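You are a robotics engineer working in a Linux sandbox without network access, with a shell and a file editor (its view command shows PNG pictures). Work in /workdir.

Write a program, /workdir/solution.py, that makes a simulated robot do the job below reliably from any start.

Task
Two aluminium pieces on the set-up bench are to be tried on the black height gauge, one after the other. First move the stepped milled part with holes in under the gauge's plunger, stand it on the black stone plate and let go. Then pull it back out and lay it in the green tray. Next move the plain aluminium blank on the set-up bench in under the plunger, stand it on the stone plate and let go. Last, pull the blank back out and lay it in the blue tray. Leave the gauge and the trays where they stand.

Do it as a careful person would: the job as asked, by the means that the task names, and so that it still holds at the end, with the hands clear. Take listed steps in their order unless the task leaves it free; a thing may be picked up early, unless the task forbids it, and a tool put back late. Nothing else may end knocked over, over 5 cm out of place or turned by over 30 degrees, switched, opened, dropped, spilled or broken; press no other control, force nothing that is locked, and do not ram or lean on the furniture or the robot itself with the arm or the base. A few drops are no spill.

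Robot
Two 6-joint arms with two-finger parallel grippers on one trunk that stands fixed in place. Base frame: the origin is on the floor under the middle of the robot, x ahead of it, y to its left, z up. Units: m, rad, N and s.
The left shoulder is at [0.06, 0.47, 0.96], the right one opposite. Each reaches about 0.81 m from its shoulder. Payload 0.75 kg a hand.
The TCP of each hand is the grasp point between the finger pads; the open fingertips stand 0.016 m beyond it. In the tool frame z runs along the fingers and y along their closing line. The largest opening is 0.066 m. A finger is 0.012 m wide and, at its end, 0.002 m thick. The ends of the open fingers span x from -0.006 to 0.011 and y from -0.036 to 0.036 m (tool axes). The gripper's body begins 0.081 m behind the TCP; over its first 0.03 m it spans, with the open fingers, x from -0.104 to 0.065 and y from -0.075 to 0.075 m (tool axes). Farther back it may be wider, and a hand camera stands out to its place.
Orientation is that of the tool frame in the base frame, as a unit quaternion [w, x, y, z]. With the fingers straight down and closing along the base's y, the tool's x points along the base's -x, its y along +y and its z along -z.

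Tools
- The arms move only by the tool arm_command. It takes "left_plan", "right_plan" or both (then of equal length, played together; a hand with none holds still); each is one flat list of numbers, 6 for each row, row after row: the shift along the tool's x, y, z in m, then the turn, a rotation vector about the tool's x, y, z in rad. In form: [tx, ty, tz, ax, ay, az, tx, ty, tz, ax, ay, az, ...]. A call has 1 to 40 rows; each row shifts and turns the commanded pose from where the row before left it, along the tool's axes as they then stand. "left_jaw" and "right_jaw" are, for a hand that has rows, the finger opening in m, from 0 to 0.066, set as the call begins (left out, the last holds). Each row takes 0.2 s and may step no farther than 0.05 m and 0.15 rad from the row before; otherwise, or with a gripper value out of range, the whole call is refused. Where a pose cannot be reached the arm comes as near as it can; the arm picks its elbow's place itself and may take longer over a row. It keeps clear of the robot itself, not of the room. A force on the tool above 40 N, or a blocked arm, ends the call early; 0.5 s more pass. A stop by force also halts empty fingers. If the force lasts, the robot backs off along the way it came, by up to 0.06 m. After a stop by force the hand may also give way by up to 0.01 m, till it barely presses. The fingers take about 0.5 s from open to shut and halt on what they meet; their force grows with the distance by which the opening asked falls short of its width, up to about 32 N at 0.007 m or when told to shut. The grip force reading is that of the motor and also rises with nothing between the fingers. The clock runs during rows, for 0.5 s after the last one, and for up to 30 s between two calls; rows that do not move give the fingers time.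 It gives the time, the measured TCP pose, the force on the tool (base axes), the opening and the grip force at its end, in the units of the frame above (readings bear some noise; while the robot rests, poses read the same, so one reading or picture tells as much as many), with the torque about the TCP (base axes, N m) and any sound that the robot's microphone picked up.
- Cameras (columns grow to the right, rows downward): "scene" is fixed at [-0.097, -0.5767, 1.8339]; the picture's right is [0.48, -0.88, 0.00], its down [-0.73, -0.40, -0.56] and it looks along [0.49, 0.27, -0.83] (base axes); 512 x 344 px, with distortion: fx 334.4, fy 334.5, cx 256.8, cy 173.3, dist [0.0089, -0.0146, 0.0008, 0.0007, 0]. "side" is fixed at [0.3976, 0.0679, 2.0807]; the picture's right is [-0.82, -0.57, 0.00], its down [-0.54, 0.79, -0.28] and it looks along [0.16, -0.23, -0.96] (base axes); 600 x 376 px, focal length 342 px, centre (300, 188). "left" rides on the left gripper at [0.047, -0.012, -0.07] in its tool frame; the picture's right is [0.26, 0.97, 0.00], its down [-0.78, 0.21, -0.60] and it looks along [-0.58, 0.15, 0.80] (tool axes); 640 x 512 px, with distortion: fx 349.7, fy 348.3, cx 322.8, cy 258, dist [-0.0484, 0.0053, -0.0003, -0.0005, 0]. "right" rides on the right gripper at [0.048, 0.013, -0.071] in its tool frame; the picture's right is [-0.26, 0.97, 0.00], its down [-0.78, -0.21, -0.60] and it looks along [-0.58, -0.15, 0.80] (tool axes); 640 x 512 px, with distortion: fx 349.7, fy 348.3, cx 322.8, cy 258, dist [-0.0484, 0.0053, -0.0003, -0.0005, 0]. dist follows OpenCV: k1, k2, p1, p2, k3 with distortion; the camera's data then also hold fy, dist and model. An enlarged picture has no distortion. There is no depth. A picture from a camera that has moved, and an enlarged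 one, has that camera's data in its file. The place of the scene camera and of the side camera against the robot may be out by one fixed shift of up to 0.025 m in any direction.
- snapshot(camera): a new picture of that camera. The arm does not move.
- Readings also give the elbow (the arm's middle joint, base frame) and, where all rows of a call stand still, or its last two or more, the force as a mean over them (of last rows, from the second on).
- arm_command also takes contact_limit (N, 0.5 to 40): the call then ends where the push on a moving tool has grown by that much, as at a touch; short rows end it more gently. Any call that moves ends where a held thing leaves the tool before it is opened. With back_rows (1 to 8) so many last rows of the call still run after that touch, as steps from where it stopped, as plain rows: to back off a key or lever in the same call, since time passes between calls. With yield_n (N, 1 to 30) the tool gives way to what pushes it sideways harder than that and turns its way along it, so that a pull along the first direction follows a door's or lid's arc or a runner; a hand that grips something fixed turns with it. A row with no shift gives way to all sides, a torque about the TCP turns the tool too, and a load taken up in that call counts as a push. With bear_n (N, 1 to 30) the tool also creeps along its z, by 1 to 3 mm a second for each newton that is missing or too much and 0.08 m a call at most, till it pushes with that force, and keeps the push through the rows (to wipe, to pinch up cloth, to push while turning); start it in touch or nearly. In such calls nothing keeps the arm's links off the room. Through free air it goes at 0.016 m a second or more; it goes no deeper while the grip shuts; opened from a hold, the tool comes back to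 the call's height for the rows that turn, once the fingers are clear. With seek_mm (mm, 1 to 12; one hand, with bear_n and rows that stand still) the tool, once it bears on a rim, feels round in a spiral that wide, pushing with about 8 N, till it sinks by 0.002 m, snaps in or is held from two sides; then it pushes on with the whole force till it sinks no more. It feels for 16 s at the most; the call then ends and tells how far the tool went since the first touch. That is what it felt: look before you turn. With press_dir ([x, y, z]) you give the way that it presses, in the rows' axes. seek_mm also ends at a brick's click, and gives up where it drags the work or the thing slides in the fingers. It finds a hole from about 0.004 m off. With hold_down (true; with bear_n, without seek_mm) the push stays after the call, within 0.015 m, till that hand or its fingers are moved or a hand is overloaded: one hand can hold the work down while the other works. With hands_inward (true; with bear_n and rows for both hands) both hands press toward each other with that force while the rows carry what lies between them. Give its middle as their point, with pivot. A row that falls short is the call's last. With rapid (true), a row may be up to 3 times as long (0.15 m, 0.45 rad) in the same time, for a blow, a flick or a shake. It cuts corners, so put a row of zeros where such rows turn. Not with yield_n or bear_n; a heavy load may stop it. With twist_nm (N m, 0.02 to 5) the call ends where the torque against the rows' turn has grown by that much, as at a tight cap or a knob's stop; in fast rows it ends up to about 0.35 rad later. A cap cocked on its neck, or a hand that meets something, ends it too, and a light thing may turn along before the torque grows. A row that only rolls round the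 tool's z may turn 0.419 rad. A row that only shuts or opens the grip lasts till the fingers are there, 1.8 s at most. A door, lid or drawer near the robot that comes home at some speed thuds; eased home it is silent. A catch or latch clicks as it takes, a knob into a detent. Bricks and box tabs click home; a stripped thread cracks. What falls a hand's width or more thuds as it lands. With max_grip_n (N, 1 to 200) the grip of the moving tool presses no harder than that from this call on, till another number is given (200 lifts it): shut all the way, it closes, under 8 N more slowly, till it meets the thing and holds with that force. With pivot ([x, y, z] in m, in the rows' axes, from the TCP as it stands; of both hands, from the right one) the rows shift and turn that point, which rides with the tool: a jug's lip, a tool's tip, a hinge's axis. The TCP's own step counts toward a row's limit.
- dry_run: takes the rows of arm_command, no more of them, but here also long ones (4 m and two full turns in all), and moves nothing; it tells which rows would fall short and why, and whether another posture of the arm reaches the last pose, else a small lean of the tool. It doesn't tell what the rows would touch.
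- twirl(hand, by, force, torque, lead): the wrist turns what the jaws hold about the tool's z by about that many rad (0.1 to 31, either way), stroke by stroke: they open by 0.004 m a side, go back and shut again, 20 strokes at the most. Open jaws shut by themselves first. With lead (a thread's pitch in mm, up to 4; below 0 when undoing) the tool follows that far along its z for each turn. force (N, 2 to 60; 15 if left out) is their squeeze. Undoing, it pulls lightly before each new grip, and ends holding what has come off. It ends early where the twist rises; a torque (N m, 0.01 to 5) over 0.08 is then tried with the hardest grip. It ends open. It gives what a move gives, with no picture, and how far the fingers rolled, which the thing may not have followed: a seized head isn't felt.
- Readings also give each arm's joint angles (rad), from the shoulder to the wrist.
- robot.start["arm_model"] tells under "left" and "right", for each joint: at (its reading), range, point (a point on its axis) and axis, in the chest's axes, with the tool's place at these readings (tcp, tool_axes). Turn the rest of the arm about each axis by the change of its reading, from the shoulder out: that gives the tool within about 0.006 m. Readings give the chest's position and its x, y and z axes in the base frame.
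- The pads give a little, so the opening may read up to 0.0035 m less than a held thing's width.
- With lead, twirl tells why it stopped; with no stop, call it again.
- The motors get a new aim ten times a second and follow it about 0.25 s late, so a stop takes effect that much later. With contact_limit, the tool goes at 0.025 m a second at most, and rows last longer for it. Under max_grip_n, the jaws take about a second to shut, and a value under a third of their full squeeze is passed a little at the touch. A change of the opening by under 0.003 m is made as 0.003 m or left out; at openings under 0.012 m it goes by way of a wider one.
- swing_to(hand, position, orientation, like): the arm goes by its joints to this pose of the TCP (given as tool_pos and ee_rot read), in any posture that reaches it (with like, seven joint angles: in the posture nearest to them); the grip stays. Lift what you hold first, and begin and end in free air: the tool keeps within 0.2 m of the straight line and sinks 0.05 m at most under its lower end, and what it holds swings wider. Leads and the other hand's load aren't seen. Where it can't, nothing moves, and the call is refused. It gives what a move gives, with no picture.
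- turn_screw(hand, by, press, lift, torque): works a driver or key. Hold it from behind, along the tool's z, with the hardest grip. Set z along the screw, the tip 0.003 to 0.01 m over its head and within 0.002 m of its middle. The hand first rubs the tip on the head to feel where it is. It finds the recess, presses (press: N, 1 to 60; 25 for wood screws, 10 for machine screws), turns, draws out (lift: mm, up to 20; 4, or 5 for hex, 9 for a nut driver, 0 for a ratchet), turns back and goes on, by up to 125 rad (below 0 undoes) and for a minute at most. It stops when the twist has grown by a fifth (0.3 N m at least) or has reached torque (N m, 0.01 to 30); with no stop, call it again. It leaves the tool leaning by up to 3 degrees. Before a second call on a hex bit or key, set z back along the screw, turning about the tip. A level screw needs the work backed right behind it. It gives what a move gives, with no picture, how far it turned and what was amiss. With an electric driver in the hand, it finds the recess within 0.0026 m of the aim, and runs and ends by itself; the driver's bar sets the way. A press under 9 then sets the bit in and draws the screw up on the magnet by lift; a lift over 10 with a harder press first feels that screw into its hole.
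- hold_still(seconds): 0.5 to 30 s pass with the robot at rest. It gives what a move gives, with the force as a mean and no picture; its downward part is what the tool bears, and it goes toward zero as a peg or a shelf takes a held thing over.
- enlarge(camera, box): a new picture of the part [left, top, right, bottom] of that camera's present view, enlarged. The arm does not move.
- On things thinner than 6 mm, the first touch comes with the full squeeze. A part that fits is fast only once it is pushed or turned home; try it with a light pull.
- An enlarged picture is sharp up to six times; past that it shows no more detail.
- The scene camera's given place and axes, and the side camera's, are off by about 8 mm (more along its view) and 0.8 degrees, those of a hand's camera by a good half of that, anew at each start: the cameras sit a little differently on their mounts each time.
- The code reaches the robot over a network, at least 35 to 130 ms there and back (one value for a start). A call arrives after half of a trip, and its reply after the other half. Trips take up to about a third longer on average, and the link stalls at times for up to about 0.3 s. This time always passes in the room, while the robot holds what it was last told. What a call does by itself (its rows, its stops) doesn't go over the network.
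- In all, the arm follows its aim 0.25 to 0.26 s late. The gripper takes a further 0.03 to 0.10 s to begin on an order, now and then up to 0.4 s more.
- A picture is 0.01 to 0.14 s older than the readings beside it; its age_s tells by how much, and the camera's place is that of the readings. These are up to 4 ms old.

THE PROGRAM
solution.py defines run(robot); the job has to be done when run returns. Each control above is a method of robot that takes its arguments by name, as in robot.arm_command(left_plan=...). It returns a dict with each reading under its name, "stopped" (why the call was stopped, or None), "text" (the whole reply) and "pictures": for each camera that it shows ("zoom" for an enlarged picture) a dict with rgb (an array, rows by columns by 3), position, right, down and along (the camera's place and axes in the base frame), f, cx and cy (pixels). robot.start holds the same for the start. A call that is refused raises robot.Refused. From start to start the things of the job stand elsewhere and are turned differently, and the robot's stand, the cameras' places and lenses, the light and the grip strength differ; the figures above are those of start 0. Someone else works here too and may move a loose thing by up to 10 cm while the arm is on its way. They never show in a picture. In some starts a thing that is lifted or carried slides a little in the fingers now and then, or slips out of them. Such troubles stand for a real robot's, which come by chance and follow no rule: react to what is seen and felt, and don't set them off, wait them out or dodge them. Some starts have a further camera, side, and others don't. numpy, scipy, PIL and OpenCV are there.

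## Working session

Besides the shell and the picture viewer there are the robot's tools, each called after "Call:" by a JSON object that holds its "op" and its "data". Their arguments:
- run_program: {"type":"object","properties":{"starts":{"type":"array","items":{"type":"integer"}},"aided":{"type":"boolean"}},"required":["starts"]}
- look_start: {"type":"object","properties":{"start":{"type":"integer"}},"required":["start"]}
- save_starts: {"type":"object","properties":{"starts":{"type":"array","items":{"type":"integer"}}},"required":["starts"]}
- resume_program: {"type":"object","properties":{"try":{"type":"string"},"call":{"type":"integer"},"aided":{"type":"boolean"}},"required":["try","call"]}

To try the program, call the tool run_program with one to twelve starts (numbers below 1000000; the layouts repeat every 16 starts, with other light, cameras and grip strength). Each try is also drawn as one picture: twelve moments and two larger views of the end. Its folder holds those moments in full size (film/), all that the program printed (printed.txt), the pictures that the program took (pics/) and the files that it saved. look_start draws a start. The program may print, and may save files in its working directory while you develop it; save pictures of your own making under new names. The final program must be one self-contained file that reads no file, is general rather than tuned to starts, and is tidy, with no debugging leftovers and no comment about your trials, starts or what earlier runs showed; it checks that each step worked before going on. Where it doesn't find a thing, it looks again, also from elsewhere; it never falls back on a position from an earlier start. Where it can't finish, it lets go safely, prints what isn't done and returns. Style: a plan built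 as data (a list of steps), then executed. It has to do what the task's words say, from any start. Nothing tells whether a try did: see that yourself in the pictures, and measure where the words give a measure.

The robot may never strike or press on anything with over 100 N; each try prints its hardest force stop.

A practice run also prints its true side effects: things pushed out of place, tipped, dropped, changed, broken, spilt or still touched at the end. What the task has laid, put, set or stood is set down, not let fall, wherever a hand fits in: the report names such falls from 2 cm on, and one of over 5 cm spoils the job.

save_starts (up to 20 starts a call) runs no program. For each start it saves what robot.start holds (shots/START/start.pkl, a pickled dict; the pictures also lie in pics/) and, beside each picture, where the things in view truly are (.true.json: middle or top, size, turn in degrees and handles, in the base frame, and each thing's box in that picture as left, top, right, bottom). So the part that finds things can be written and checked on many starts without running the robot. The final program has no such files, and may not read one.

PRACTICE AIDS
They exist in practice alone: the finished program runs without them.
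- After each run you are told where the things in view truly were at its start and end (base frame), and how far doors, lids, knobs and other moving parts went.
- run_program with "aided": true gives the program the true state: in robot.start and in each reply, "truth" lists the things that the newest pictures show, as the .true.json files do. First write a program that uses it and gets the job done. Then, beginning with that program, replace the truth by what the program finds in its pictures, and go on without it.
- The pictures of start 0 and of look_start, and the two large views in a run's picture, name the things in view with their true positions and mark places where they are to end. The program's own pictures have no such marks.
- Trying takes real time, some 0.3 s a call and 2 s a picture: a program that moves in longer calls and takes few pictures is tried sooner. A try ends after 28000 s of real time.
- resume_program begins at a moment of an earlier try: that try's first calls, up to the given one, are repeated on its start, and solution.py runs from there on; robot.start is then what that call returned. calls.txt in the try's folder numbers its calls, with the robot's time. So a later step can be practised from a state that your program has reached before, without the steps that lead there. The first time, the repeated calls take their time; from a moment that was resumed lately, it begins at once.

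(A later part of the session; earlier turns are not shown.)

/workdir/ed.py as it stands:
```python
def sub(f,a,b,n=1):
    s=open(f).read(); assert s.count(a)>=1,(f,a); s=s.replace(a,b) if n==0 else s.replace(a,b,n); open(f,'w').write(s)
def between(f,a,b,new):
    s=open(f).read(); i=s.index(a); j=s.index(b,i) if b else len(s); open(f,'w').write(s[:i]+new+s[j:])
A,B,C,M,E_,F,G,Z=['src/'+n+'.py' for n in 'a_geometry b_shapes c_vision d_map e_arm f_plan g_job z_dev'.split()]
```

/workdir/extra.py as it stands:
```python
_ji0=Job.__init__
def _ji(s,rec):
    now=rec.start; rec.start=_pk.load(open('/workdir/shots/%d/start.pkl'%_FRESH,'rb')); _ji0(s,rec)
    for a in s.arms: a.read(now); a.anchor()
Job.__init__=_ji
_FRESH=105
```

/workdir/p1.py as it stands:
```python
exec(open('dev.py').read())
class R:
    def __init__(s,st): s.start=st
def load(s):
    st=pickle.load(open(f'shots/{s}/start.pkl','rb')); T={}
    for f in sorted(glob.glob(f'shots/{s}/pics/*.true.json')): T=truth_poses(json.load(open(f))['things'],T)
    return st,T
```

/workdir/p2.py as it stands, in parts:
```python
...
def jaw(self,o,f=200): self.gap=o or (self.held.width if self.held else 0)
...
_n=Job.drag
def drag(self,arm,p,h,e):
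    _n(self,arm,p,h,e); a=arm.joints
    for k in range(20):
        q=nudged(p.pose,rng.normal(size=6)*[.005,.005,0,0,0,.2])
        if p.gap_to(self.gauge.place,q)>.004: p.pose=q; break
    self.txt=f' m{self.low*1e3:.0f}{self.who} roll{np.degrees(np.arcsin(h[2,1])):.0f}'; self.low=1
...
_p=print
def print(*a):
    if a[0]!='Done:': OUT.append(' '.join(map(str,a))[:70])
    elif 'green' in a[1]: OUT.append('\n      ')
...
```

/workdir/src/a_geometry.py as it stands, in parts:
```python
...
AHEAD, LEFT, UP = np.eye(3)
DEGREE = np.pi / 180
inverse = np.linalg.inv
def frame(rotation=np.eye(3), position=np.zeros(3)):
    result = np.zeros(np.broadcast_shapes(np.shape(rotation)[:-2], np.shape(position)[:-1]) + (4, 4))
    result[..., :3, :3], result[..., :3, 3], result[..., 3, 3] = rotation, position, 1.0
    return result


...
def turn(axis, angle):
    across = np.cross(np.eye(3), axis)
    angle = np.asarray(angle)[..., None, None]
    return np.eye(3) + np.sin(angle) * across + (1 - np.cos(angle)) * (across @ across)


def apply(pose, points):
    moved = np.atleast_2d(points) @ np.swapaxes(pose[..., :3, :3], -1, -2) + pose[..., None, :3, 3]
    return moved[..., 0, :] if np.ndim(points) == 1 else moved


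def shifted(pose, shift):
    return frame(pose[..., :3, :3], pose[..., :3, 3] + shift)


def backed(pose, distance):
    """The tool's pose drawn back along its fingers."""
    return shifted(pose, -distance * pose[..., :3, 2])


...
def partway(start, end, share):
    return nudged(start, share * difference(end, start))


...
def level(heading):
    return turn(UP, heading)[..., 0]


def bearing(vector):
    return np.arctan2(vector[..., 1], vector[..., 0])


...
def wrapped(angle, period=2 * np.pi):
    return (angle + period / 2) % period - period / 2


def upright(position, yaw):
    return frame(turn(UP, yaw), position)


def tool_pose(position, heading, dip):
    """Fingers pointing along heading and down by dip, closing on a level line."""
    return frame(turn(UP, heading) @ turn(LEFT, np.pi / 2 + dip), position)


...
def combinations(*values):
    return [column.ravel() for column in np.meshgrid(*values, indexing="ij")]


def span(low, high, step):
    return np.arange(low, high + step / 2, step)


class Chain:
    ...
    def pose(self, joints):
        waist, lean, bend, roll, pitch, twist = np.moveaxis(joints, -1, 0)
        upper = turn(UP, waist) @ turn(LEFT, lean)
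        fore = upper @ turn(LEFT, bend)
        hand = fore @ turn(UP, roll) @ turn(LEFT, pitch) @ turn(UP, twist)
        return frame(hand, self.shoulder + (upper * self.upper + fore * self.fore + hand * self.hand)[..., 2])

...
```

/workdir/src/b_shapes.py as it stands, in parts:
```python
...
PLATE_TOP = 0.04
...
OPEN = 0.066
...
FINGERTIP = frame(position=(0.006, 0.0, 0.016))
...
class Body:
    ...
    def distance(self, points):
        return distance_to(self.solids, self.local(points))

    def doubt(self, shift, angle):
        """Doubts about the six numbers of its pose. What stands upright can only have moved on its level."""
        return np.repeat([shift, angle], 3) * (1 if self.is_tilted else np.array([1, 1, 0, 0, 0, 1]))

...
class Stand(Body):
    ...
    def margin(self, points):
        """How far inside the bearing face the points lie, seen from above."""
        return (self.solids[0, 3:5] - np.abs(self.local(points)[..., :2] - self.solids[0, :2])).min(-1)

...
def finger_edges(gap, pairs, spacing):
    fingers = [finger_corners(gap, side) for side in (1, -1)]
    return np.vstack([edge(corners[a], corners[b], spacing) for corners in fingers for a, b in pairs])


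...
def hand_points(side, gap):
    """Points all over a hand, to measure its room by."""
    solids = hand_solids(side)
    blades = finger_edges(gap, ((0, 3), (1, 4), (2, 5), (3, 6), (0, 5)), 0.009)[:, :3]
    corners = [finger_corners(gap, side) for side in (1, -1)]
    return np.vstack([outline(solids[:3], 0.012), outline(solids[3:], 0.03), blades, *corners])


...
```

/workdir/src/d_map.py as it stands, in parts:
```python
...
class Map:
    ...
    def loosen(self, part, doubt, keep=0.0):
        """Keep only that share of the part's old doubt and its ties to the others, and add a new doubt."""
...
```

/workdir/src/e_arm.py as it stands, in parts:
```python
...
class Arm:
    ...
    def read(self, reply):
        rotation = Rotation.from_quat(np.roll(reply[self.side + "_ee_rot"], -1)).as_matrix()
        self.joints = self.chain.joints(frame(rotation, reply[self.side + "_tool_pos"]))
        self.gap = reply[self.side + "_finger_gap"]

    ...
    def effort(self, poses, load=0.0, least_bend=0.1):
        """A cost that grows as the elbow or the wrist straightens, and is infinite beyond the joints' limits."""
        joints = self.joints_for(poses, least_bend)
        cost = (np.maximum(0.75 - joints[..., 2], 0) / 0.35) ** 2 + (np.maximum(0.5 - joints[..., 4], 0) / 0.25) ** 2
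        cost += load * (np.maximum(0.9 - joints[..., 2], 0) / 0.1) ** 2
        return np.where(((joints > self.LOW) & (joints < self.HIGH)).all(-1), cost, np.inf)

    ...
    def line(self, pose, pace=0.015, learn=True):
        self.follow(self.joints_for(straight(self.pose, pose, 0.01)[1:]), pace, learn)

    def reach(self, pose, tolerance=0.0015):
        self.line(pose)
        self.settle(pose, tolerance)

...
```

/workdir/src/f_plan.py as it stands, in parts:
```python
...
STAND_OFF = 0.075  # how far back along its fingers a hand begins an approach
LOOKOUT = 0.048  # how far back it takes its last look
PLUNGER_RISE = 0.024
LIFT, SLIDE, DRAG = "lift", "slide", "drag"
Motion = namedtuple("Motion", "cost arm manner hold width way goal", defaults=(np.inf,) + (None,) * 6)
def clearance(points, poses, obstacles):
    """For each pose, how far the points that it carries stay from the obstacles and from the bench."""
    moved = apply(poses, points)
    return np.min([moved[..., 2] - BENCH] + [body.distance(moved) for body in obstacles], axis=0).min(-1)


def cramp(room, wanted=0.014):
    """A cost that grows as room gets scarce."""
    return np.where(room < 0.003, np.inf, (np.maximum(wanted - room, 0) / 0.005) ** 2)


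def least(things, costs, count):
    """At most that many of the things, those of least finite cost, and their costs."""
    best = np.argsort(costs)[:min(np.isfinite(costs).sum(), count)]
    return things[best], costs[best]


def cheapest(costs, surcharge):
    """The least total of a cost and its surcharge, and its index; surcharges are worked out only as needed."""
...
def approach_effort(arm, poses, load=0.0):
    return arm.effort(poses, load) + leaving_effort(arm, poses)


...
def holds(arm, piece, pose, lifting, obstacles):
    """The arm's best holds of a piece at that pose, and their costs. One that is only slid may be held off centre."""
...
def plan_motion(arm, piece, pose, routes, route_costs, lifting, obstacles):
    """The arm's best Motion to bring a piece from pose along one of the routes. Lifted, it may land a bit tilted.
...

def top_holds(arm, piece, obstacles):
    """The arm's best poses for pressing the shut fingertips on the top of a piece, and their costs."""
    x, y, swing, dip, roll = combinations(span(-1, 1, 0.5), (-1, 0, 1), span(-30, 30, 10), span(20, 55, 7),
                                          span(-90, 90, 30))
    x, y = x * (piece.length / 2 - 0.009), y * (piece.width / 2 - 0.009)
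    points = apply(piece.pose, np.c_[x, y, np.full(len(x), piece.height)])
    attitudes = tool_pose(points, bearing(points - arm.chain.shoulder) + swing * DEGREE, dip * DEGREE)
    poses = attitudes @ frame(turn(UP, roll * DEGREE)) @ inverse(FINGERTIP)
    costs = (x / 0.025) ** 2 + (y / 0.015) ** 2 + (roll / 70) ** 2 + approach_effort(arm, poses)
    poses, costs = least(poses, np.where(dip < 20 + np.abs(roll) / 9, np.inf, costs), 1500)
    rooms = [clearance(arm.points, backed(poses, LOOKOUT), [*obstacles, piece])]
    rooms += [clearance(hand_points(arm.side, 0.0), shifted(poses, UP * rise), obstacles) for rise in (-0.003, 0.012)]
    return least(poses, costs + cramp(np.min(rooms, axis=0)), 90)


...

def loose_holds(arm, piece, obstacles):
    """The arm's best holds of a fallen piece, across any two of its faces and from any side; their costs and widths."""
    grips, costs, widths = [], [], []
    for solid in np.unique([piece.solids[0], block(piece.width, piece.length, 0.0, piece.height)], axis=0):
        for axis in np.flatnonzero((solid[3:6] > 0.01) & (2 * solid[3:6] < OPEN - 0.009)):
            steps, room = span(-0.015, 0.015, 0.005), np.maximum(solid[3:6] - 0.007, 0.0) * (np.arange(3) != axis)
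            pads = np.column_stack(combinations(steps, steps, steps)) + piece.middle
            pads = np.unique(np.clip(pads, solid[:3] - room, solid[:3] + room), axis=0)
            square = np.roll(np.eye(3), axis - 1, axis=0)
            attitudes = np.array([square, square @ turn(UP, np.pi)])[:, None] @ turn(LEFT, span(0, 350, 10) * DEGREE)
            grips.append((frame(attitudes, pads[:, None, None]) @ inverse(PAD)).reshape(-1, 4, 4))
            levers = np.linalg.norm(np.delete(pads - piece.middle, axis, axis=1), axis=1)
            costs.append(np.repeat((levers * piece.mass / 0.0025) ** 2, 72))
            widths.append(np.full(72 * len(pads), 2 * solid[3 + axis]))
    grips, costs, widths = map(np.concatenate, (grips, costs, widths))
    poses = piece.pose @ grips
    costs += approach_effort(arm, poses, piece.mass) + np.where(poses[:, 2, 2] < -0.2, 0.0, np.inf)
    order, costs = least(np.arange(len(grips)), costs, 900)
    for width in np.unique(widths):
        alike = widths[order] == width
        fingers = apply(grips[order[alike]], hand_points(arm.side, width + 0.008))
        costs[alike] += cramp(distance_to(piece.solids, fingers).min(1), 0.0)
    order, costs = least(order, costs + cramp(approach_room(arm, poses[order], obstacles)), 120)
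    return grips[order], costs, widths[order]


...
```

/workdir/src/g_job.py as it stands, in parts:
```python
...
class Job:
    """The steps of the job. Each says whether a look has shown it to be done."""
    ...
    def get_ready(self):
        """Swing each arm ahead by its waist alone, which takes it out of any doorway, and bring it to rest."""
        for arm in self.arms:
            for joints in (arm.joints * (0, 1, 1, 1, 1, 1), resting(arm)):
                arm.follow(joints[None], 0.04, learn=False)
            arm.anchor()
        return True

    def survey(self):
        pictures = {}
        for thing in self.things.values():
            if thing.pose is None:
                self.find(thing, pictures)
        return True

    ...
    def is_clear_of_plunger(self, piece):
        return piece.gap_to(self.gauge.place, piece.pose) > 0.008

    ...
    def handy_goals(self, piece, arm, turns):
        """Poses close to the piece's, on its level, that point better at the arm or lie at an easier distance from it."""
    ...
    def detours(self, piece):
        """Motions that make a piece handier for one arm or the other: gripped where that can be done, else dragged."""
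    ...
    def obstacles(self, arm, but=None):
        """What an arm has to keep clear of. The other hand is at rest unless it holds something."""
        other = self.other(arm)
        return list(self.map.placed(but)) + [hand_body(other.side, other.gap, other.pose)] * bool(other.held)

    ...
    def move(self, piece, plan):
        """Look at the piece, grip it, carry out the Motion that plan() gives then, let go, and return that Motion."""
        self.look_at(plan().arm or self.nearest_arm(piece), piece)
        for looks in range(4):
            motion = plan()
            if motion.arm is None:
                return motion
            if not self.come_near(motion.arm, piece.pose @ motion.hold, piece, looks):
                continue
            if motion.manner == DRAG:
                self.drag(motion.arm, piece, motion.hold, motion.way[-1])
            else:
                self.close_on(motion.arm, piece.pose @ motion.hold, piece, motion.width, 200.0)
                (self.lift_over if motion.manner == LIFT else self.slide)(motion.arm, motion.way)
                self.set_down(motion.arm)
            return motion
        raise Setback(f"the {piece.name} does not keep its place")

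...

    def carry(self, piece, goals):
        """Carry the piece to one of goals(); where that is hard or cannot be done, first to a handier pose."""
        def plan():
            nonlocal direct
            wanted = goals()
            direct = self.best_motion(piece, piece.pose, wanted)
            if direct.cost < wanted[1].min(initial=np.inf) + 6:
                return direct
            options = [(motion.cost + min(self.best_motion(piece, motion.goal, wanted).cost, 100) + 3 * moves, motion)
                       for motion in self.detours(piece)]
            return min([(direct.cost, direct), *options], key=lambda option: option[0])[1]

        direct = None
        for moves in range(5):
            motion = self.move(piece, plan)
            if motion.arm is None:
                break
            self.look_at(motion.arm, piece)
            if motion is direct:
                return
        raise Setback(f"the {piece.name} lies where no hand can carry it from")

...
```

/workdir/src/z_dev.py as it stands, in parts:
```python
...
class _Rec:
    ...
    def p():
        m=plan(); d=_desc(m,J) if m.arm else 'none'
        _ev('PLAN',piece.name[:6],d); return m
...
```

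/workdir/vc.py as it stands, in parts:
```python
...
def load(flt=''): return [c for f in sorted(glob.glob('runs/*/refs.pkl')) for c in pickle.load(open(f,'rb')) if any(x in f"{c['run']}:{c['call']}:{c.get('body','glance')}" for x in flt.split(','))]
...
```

```bash
cd /workdir; python3 - <<'E'
from ed import *
between(F,'def top_holds','def loose_holds','''def hooks(arm, piece, obstacles):
    """The arm's best poses for hooking its shut fingers over the far edge of a piece's top, and their costs."""
    aside, swing, dip, roll = combinations(span(-0.018, 0.018, 0.006), span(-40, 40, 8), span(27, 62, 5),
                                           span(-75, 75, 15))
    heading = bearing(piece.place - arm.chain.shoulder) + swing * DEGREE - piece.yaw
    way, start = level(heading), aside[:, None] * level(heading + np.pi / 2) + UP * piece.height
    runs = ((piece.length / 2, piece.width / 2) - start[:, :2] * np.sign(way[:, :2])) / (np.abs(way[:, :2]) + 1e-9)
    squareness = np.abs(way[np.arange(len(way)), runs.argmin(1)])
    slope = (dip - 12 - np.abs(roll) / 7) * DEGREE
    tips = start + way * (runs.min(1, keepdims=True) + 0.012) - np.outer(0.012 * np.tan(slope), UP)
    poses = piece.pose @ tool_pose(tips, heading, dip * DEGREE) @ frame(turn(UP, roll * DEGREE)) @ inverse(FINGERTIP)
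    costs = (aside / 0.009) ** 2 + (roll / 60) ** 2 + ((slope - 0.6) / 0.2) ** 2 + (1 - squareness) / 0.08
    costs[(slope < 0.25) | (np.ptp(runs, axis=1) < 0.006)] = np.inf
    poses, costs = least(poses, costs + approach_effort(arm, poses), 3000)
    above = shifted(poses, UP * HOOK_DEPTH)
    rooms = [clearance(arm.points, backed(above, LOOKOUT), [*obstacles, piece])]
    rooms += [clearance(hand_points(arm.side, 0.0), pose, obstacles) for pose in (poses, above)]
    return least(poses, costs + cramp(np.min(rooms, axis=0)), 90)


def plan_drag(arm, piece, goals, goal_costs, obstacles):
    """The arm's best Motion to hook a piece and draw it back to one of the goals, without turning it."""
    starts, costs = hooks(arm, piece, obstacles)
    grips, shut = inverse(piece.pose) @ starts, hand_points(arm.side, 0.0)
    ends = goals @ grips
    askew = wrapped(bearing(piece.place - goals[..., :3, 3]) - bearing(starts[..., 2]))
    costs = goal_costs[:, None] + costs + arm.effort(ends) + np.where(np.abs(askew) < 0.8, (askew / 0.25) ** 2, np.inf)
    ends = ends.reshape(-1, 4, 4)

    def surcharge(batch):
        start, end = starts[batch % len(starts)], ends[batch]
        rooms = [clearance(shut, partway(start, end, share), obstacles) for share in span(0.25, 1.0, 0.25)]
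        return cramp(np.min([*rooms, clearance(arm.points, backed(end, STAND_OFF), obstacles)], axis=0))

    cost, best = cheapest(costs.ravel(), surcharge)
    if np.isinf(cost):
        return Motion()
    goal, grip = divmod(best, len(grips))
    return Motion(cost, arm, DRAG, shifted(grips[grip], UP * HOOK_DEPTH), 0.0, ends[best, None], goals[goal, 0])


''')
sub(F,'PLUNGER_RISE = 0.024\n','HOOK_DEPTH = 0.016  # how far it comes down to hook a piece\nPLUNGER_RISE = 0.024\n')
between(G,'    def drag(','    def carry(','''    def drag(self, arm, piece, above, end):
        """From above the piece, bear down with shut fingers on its far edge, draw it along, and take the hand off."""
        arm.jaw(0.0, 10.0)
        try:
            arm.reach(above, 0.003)
            arm.load = -0.9
            arm.line(shifted(above, -UP * HOOK_DEPTH), 0.006, learn=False)
            arm.line(end, 0.006, learn=False)
            piece.pose = shifted(piece.pose, (arm.pose - above)[:3, 3] * (1, 1, 0))
        finally:
            self.map.loosen(piece, piece.doubt(0.01, 0.2), keep=1.0)
            arm.load = 0.0
            arm.line(shifted(arm.pose, UP * HOOK_DEPTH), 0.006, learn=False)
            arm.line(backed(arm.pose, STAND_OFF - 0.01))
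            arm.jaw(OPEN)

''')
sub(G,'self.drag(motion.arm, piece, motion.hold, motion.way[-1])','self.drag(motion.arm, piece, piece.pose @ motion.hold, motion.way[-1])')
E
cat > p5.py <<'E'
# p5.py LAYOUT piece x y yaw : detours planned from a pose on the plate
exec(open('p2.py').read().split("if __name__")[0])
st,T=load(int(sys.argv[1])); J=Job(R(st)); J.get_ready(); J.survey(); p=J.things[{'m':'milled part','b':'blank'}[sys.argv[2]]]
x,y,w=map(float,sys.argv[3:6]); p.pose=J.gauge.pose@upright((x/1e3,y/1e3,PLATE_TOP),w*DEGREE)
t=time.time()
for m in J.detours(p):
    P=p.pose@m.hold; _p(m.manner,m.arm.side,f'c{m.cost:.0f} dip{np.degrees(np.arcsin(-P[2,2])):.0f} head{np.degrees(bearing(P[:,2])):.0f} ytilt{np.degrees(np.arcsin(P[2,1])):.0f}',(P[:3,3]-J.gauge.place)*1e3,(m.goal[:3,3]-J.gauge.place)*1e3)
_p(time.time()-t)
E
python3 p5.py 9 m 27 22 60
```

```text
0.7042672634124756
```

```bash
cd /workdir; cat > p6.py <<'E'
exec(open('p5.py').read().split("t=time.time()\nfor")[0])
import inspect
src=open('src/f_plan.py').read(); s=src[src.index('def hooks'):src.index('def plan_drag')].replace("    return least(poses, costs + cramp(np.min(rooms, axis=0)), 90)","    return poses,costs,np.array(rooms)").replace('def hooks','def hk'); exec(s)
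for arm in J.arms:
    P,c,r=hk(arm,p,J.obstacles(arm,p)); _p(arm.side,len(P))
    for i in np.argsort(-r.min(0))[:8] if len(P) else []:
        q=P[i]; _p(f' c{c[i]:.0f} dip{np.degrees(np.arcsin(-q[2,2])):.0f} head{np.degrees(bearing(q[:,2])):.0f} ytilt{np.degrees(np.arcsin(q[2,1])):.0f}',(q[:3,3]-J.gauge.place)*1e3,r[:,i]*1e3)
E
python3 p6.py 9 m 27 22 60
```

```text
right 30
 c17 dip42 head58 ytilt0 [ -30.8 -106.3   86.2] [40. 40. 40.]
 c17 dip37 head58 ytilt0 [ -31.4 -107.4   86.8] [40. 40. 40.]
 c17 dip42 head58 ytilt-11 [ -32.2 -105.6   86.7] [40. 40. 40.]
 c17 dip42 head58 ytilt11 [ -29.5 -107.2   86.7] [40. 40. 40.]
 c17 dip37 head58 ytilt-12 [ -32.8 -106.7   87.2] [40. 40. 40.]
 c17 dip37 head58 ytilt12 [ -30.2 -108.3   87.2] [40. 40. 40.]
 c17 dip42 head58 ytilt-22 [ -33.6 -105.2   86.8] [40. 40. 40.]
 c18 dip42 head58 ytilt22 [ -28.5 -108.3   86.8] [40. 40. 40.]
left 615
 c3 dip37 head-15 ytilt12 [40.1 10.7 87.2] [-3.5 -9.4 -9.4]
 c5 dip37 head-15 ytilt12 [37.   5.3 87.2] [-0.3 -9.8 -7.3]
 c7 dip37 head-47 ytilt-12 [30.6 -5.9 87.2] [-7.5 -9.8 -8.2]
 c7 dip37 head-47 ytilt12 [47.1 24.6 87.2] [-9.9 -7.9 -9.5]
 c5 dip37 head-39 ytilt44 [32.5  3.1 86.5] [ -7.6  -9.7 -10. ]
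 c7 dip37 head-47 ytilt44 [27.6 -3.9 86.5] [ -9.1 -10.  -10. ]
 c8 dip32 head-15 ytilt25 [32.1 -1.1 87.5] [ 10.2 -10.3 -10.3]
 c7 dip32 head-55 ytilt-25 [45.6 21.6 87.5] [-10.3  -8.   -7. ]
```

```bash
cd /workdir; python3 - <<'E'
from ed import *
between(F,'    aside, swing, dip, roll = ','    poses, costs = least(poses, costs + approach_effort(arm, poses), 3000)','''    aside, swing, dip, roll = combinations(span(-0.012, 0.012, 0.006), span(-40, 40, 8), span(26, 61, 5),
                                           span(-165, 180, 15))
    heading = bearing(piece.place - arm.chain.shoulder) + swing * DEGREE - piece.yaw
    way, start = level(heading), aside[:, None] * level(heading + np.pi / 2) + UP * piece.height
    runs = ((piece.length / 2, piece.width / 2) - start[:, :2] * np.sign(way[:, :2])) / (np.abs(way[:, :2]) + 1e-9)
    squareness = np.abs(way[np.arange(len(way)), runs.argmin(1)])
    attitudes = tool_pose(np.zeros(3), heading, dip * DEGREE) @ frame(turn(UP, roll * DEGREE))
    slope = apply(attitudes, finger_edges(0.0, ((0, 3), (1, 4), (2, 5)), 1.0)[:, 3:6])[..., 2].min(1) / 0.058
    tips = start + way * (runs.min(1, keepdims=True) + 0.012) - np.outer(0.012 * slope, UP)
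    poses = piece.pose @ shifted(attitudes, tips) @ inverse(FINGERTIP)
    costs = (aside / 0.009) ** 2 + (roll / 100) ** 2 + ((slope - 0.6) / 0.2) ** 2 + (1 - squareness) / 0.08
    costs[(slope < 0.22) | (np.ptp(runs, axis=1) < 0.006)] = np.inf
''')
E
python3 p6.py 9 m 27 22 60; python3 p5.py 9 m 27 22 60; python3 -c "
import pickle;st=pickle.load(open('shots/9/start.pkl','rb'));print(st['arm_model']['left']['range'])"
```

```text
right 0
left 1118
 c10 dip31 head1 ytilt0 [38.5 22.2 78.4] [4.7 5.4 5.4]
 c11 dip31 head1 ytilt0 [35.  16.1 78.4] [3.1 3.4 3.3]
 c8 dip31 head-7 ytilt25 [34.1 12.1 79. ] [3.1 2.  0.5]
 c7 dip31 head-15 ytilt25 [32.9 11.1 79. ] [0.4 4.6 0.5]
 c9 dip31 head-7 ytilt0 [34.1 15.1 78.4] [5.9 0.3 0.3]
 c9 dip36 head-7 ytilt12 [31.1  7.8 79.1] [0.9 0.2 0.2]
 c10 dip31 head-7 ytilt0 [30.8  9.4 78.4] [ 4.9  2.7 -0.1]
 c11 dip31 head1 ytilt0 [42.  28.3 78.4] [ 1.2 -0.2 -0.2]
1.1261200904846191
[[-3.05433, 3.05433], [-1.81514, 1.22173], [0.0, 0.0], [0.03491, 3.10669], [-3.05433, 3.05433], [-1.8326, 2.19911], [-3.05433, 3.05433]]
```

```bash
cd /workdir; cat > p7.py <<'E'
# p7.py LAYOUT... : what can be done with a piece anywhere on the plate
exec(open('p2.py').read().split("if __name__")[0])
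YAW={0:(52,-15),1:(60,30),4:(67,60),5:(75,90),6:(60,60),7:(-60,-45),8:(60,22),9:(60,55),15:(67,0),12:(67,45)}
for L in map(int,sys.argv[1:]):
    st,T=load(L); J=Job(R(st)); J.get_ready(); J.survey(); rows={}
    for k,(name,tray) in enumerate((('milled part','green tray'),('blank','blue tray'))):
        p=J.things[name]; old=p.pose
        for x in (40,25,10,-10,-30):
            s=''
            for y in (70,50,30,10,-10,-25):
                p.pose=J.gauge.pose@upright((x/1e3,y/1e3,PLATE_TOP),YAW[L][k]*DEGREE); pts=apply(p.pose,p.points)
                if J.gauge.margin(pts).min()<-.008 or p.distance(apply(J.gauge.pose,(0,.106,.043)))<.014: s+='    .'; continue
                ms=J.detours(p); g=[m.cost for m in ms if m.manner!=DRAG]; d=[m.cost for m in ms if m.manner==DRAG]
                s+=('_' if not J.is_clear_of_plunger(p) else ' ').rjust(2)+(f'g{min(min(g),99):02.0f}' if g and min(g)<min(d+[1e9]) else f'D{min(min(d),99):02.0f}' if d else '---')
            rows[x]=rows.get(x,'')+s+'   |'
        p.pose=old
    _p('layout',L,YAW[L]); [_p(f'{x:4d}',r) for x,r in rows.items()]; sys.stdout.flush()
E
export OMP_NUM_THREADS=1; (timeout 570 python3 p7.py 6 4 7 > o1.txt 2>&1 &) ; timeout 570 python3 p7.py 8 5 0 > o2.txt 2>&1; sleep 5; cat o1.txt o2.txt | head -50
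```

```text
layout 6 (60, 60)
  40   ---  ---  ---  ---  ---  ---   |  ---  --- _--- _---  ---  ---   |
  25   ---  ---  --- _---  ---  ---   |  ---  --- _--- _--- _---  ---   |
  10     .    . _D48 _D51 _--- _---   |    .    . _--- _--- _g69 _g40   |
 -10     .    .  g10 _g12 _g19 _g18   |    .    . _D42 _g21 _g18 _g18   |
 -30     .  g07  g07  g07 _g09  g12   |    .  D38  g21 _g21 _g15 _g16   |
layout 4 (67, 60)
  40   ---  ---  ---  ---  g11  g06   |  ---  --- _g61 _---  g11  g10   |
  25     .  ---  --- _g23  g09  g08   |  ---  --- _g39 _g08 _g10  g08   |
  10     .    . _g28 _g08 _g07 _g07   |    .    . _g09 _g06 _g04 _g09   |
 -10     .  D28 _g06 _g06 _g04 _g04   |    .    . _D31 _g05 _g03 _g03   |
 -30     .  g05  g04  g03  g03  g03   |    .  g08  g07 _g07 _g03 _g03   |
layout 7 (-60, -45)
  40     .  ---  ---  ---  ---  ---   |    .    .    .    .    .    .   |
  25     .  ---  D38  --- _--- _---   |    .  g31  --- _--- _--- _---   |
  10     .    .  --- _--- _--- _D30   |    .    . _--- _D42 _--- _D35   |
 -10     .    . _D24 _g10 _D29 _g10   |    . _--- _g10 _g04 _g03 _g05   |
 -30   g03  g02  g04 _g04  g04  g06   |  g24  g08 _g08 _g04 _g04  g03   |
layout 8 (60, 22)
  40   ---  ---  ---  ---  ---  ---   |    .    .    .    .    .    .   |
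  25   ---  ---  --- _---  ---  g27   |  g10  --- _g24 _g31 _g17 _g21   |
  10     .    . _D45 _D48 _g20 _g21   |    .  g10 _g18 _g18 _g12 _g16   |
 -10     .    .  g09 _g14 _g13 _g13   |    .  g03 _g05 _g06 _g11 _g10   |
 -30     .  g05  g06  g05 _g07  g10   |    .  g02  g03 _g05 _g07 _g10   |
layout 5 (75, 90)
  40   ---  ---  ---  ---  g03  g02   |  ---  ---  ---  g09  g07  g05   |
  25     .  ---  g15 _g07  g03  g02   |    .  --- _--- _g09 _g07 _g05   |
  10     .    . _g16 _g02 _g04 _g02   |    .  g14 _g04 _g03 _g03 _g02   |
 -10     .  g06 _g03 _g04 _g01 _g02   |    .  g18 _g05 _g03 _g02 _g02   |
 -30     .  g02  g02  g02  g01  g01   |    .  D21 _D24 _g05 _g03 _g02   |
layout 0 (52, -15)
  40     .    .    .    .    .    .   |    .    .    .    .    .    .   |
  25   ---  ---  g54 _---  g05  g02   |    .  ---  g08 _g06 _g04 _g08   |
  10     .  D29 _g27 _g04 _g03  g02   |    .  g09 _g04 _g03 _g02 _g07   |
 -10     .    .  g10 _g04 _g03 _g02   |    .  g03 _g03 _g01 _g01 _g03   |
 -30     .  g03  g04  g03 _g03  g02   |  g03  g01 _g02 _g01 _g01 _g02   |
```

```bash
cd /workdir; cat > p8.py <<'E'
# p8.py LAYOUT... : share of far-side poses that have a gripped detour, by yaw
exec(open('p2.py').read().split("if __name__")[0])
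plan_drag=lambda *a: Motion()
for L in map(int,sys.argv[1:]):
    st,T=load(L); J=Job(R(st)); J.get_ready(); J.survey(); row=''
    for name in ('milled part','blank'):
        p=J.things[name]; old=p.pose; row+=f'  {name[0]}:'
        for yaw in (-20,0,15,30,45,60):
            n=bad=0
            for x in (35,20,5):
              for y in (50,30,10,-10,-25):
                p.pose=J.gauge.pose@upright((x/1e3,y/1e3,PLATE_TOP),yaw*DEGREE); pts=apply(p.pose,p.points)
                if J.gauge.margin(pts).min()<-.008 or p.distance(apply(J.gauge.pose,(0,.106,.043)))<.014: continue
                n+=1; ok=False
                for arm in J.arms:
                    if len(holds(arm,p,p.pose,False,J.obstacles(arm,p))[0]):
                        g=J.handy_goals(p,arm,span(-90,75,15)*DEGREE)
                        ok=ok or plan_motion(arm,p,p.pose,*g,False,J.obstacles(arm,p)).cost<60
                bad+=not ok
            row+=f' {yaw}:{bad}/{n}'
        p.pose=old
    _p('L',L,row,flush=True)
E
export OMP_NUM_THREADS=1; (timeout 570 python3 p8.py 6 4 7 15 > o1.txt 2>&1 &) ; timeout 570 python3 p8.py 9 5 0 1 > o2.txt 2>&1; sleep 5; cat o1.txt o2.txt | head -50
```

```text
L 6   m: -20:10/15 0:8/15 15:12/15 30:12/15 45:14/15 60:14/14  b: -20:6/15 0:6/15 15:10/15 30:10/15 45:15/15 60:12/14
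L 4   m: -20:8/15 0:8/15 15:9/15 30:8/15 45:8/15 60:6/14  b: -20:6/15 0:6/15 15:5/15 30:7/15 45:6/15 60:4/14
L 7   m: -20:10/15 0:8/15 15:9/15 30:13/15 45:15/15 60:14/14  b: -20:6/15 0:6/15 15:5/15 30:12/15 45:15/15 60:13/14
L 15   m: -20:8/15 0:8/15 15:9/15 30:9/15 45:8/15 60:6/14  b: -20:5/15 0:5/15 15:5/15 30:7/15 45:5/15 60:4/14
L 9   m: -20:10/15 0:8/15 15:11/15 30:12/15 45:13/15 60:11/14  b: -20:6/15 0:6/15 15:8/15 30:9/15 45:12/15 60:9/14
L 5   m: -20:8/15 0:5/15 15:9/15 30:8/15 45:9/15 60:7/14  b: -20:5/15 0:6/15 15:5/15 30:7/15 45:7/15 60:5/14
L 0   m: -20:8/15 0:7/15 15:11/15 30:15/15 45:8/15 60:6/14  b: -20:5/15 0:6/15 15:7/15 30:14/15 45:4/15 60:4/14
L 1   m: -20:8/15 0:8/15 15:9/15 30:10/15 45:8/15 60:6/14  b: -20:6/15 0:5/15 15:5/15 30:7/15 45:5/15 60:4/14
```

```bash
cd /workdir && ls && wc -l src/* && cat mk.sh
```

```text
an1.py
an2.py
an3.py
an4.py
an5.py
blind.py
cal.pkl
cl.py
dev.py
drop.py
ed.py
ev.py
evs.sh
extra.py
f1.py
f2.py
f3.py
f4.py
f5.py
f6.py
f7.py
fresh.py
kin.py
m2.py
meas.py
mk.sh
mkx.py
mv.py
o1.txt
o2.txt
old
old2
old3
oldcases.py
p1.py
p2.py
p3.py
p4.py
p5.py
p6.py
p7.py
p8.py
pf.py
pics
pv.py
replay.py
runs
shots
show.py
solution.py
src
start0
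summ.py
surv.py
t1.py
t10.py
t11.py
t12.py
t2.py
t3.py
t4.py
t5.py
t6.py
t7.py
t8.py
t9.py
v
v1.py
vc.py
vd.py
vf.py
vg.py
vh.py
vk.py
vl.py
vm.py
vo.py
vp.py
vq.py
vr.py
vs.py
vt.py
vu.py
x.txt
x2.txt
   151 src/a_geometry.py
   249 src/b_shapes.py
   248 src/c_vision.py
   175 src/d_map.py
    16 src/e1.py
    24 src/e2.py
   191 src/e_arm.py
   321 src/f_plan.py
   585 src/g_job.py
    55 src/x0.py
    81 src/x1.py
    95 src/x2.py
   113 src/z_dev.py
  2304 total
#!/bin/sh
# ./mk.sh [final] | ./mk.sh until N | ./mk.sh resume RUN STEP [UNTIL]
cd /workdir; cat src/[a-w]_*.py > solution.py; [ "$1" = final ] || cat src/z_dev.py >> solution.py
[ "$1" = until ] && echo "_UNTIL=$2" >> solution.py
[ "$1" = resume ] && { d=$(ls -d /workdir/runs/$2*); echo "_RESUME=('$d',$3); _UNTIL=${4:-99}" >> solution.py; python3 -c "import pickle;print('call',pickle.load(open('$d/states.pkl','rb'))[$3][0])"; }
[ -f extra.py ] && [ "$1" != final ] && cat extra.py >> solution.py
python3 -c "import ast;ast.parse(open('solution.py').read())"; wc -l solution.py
```

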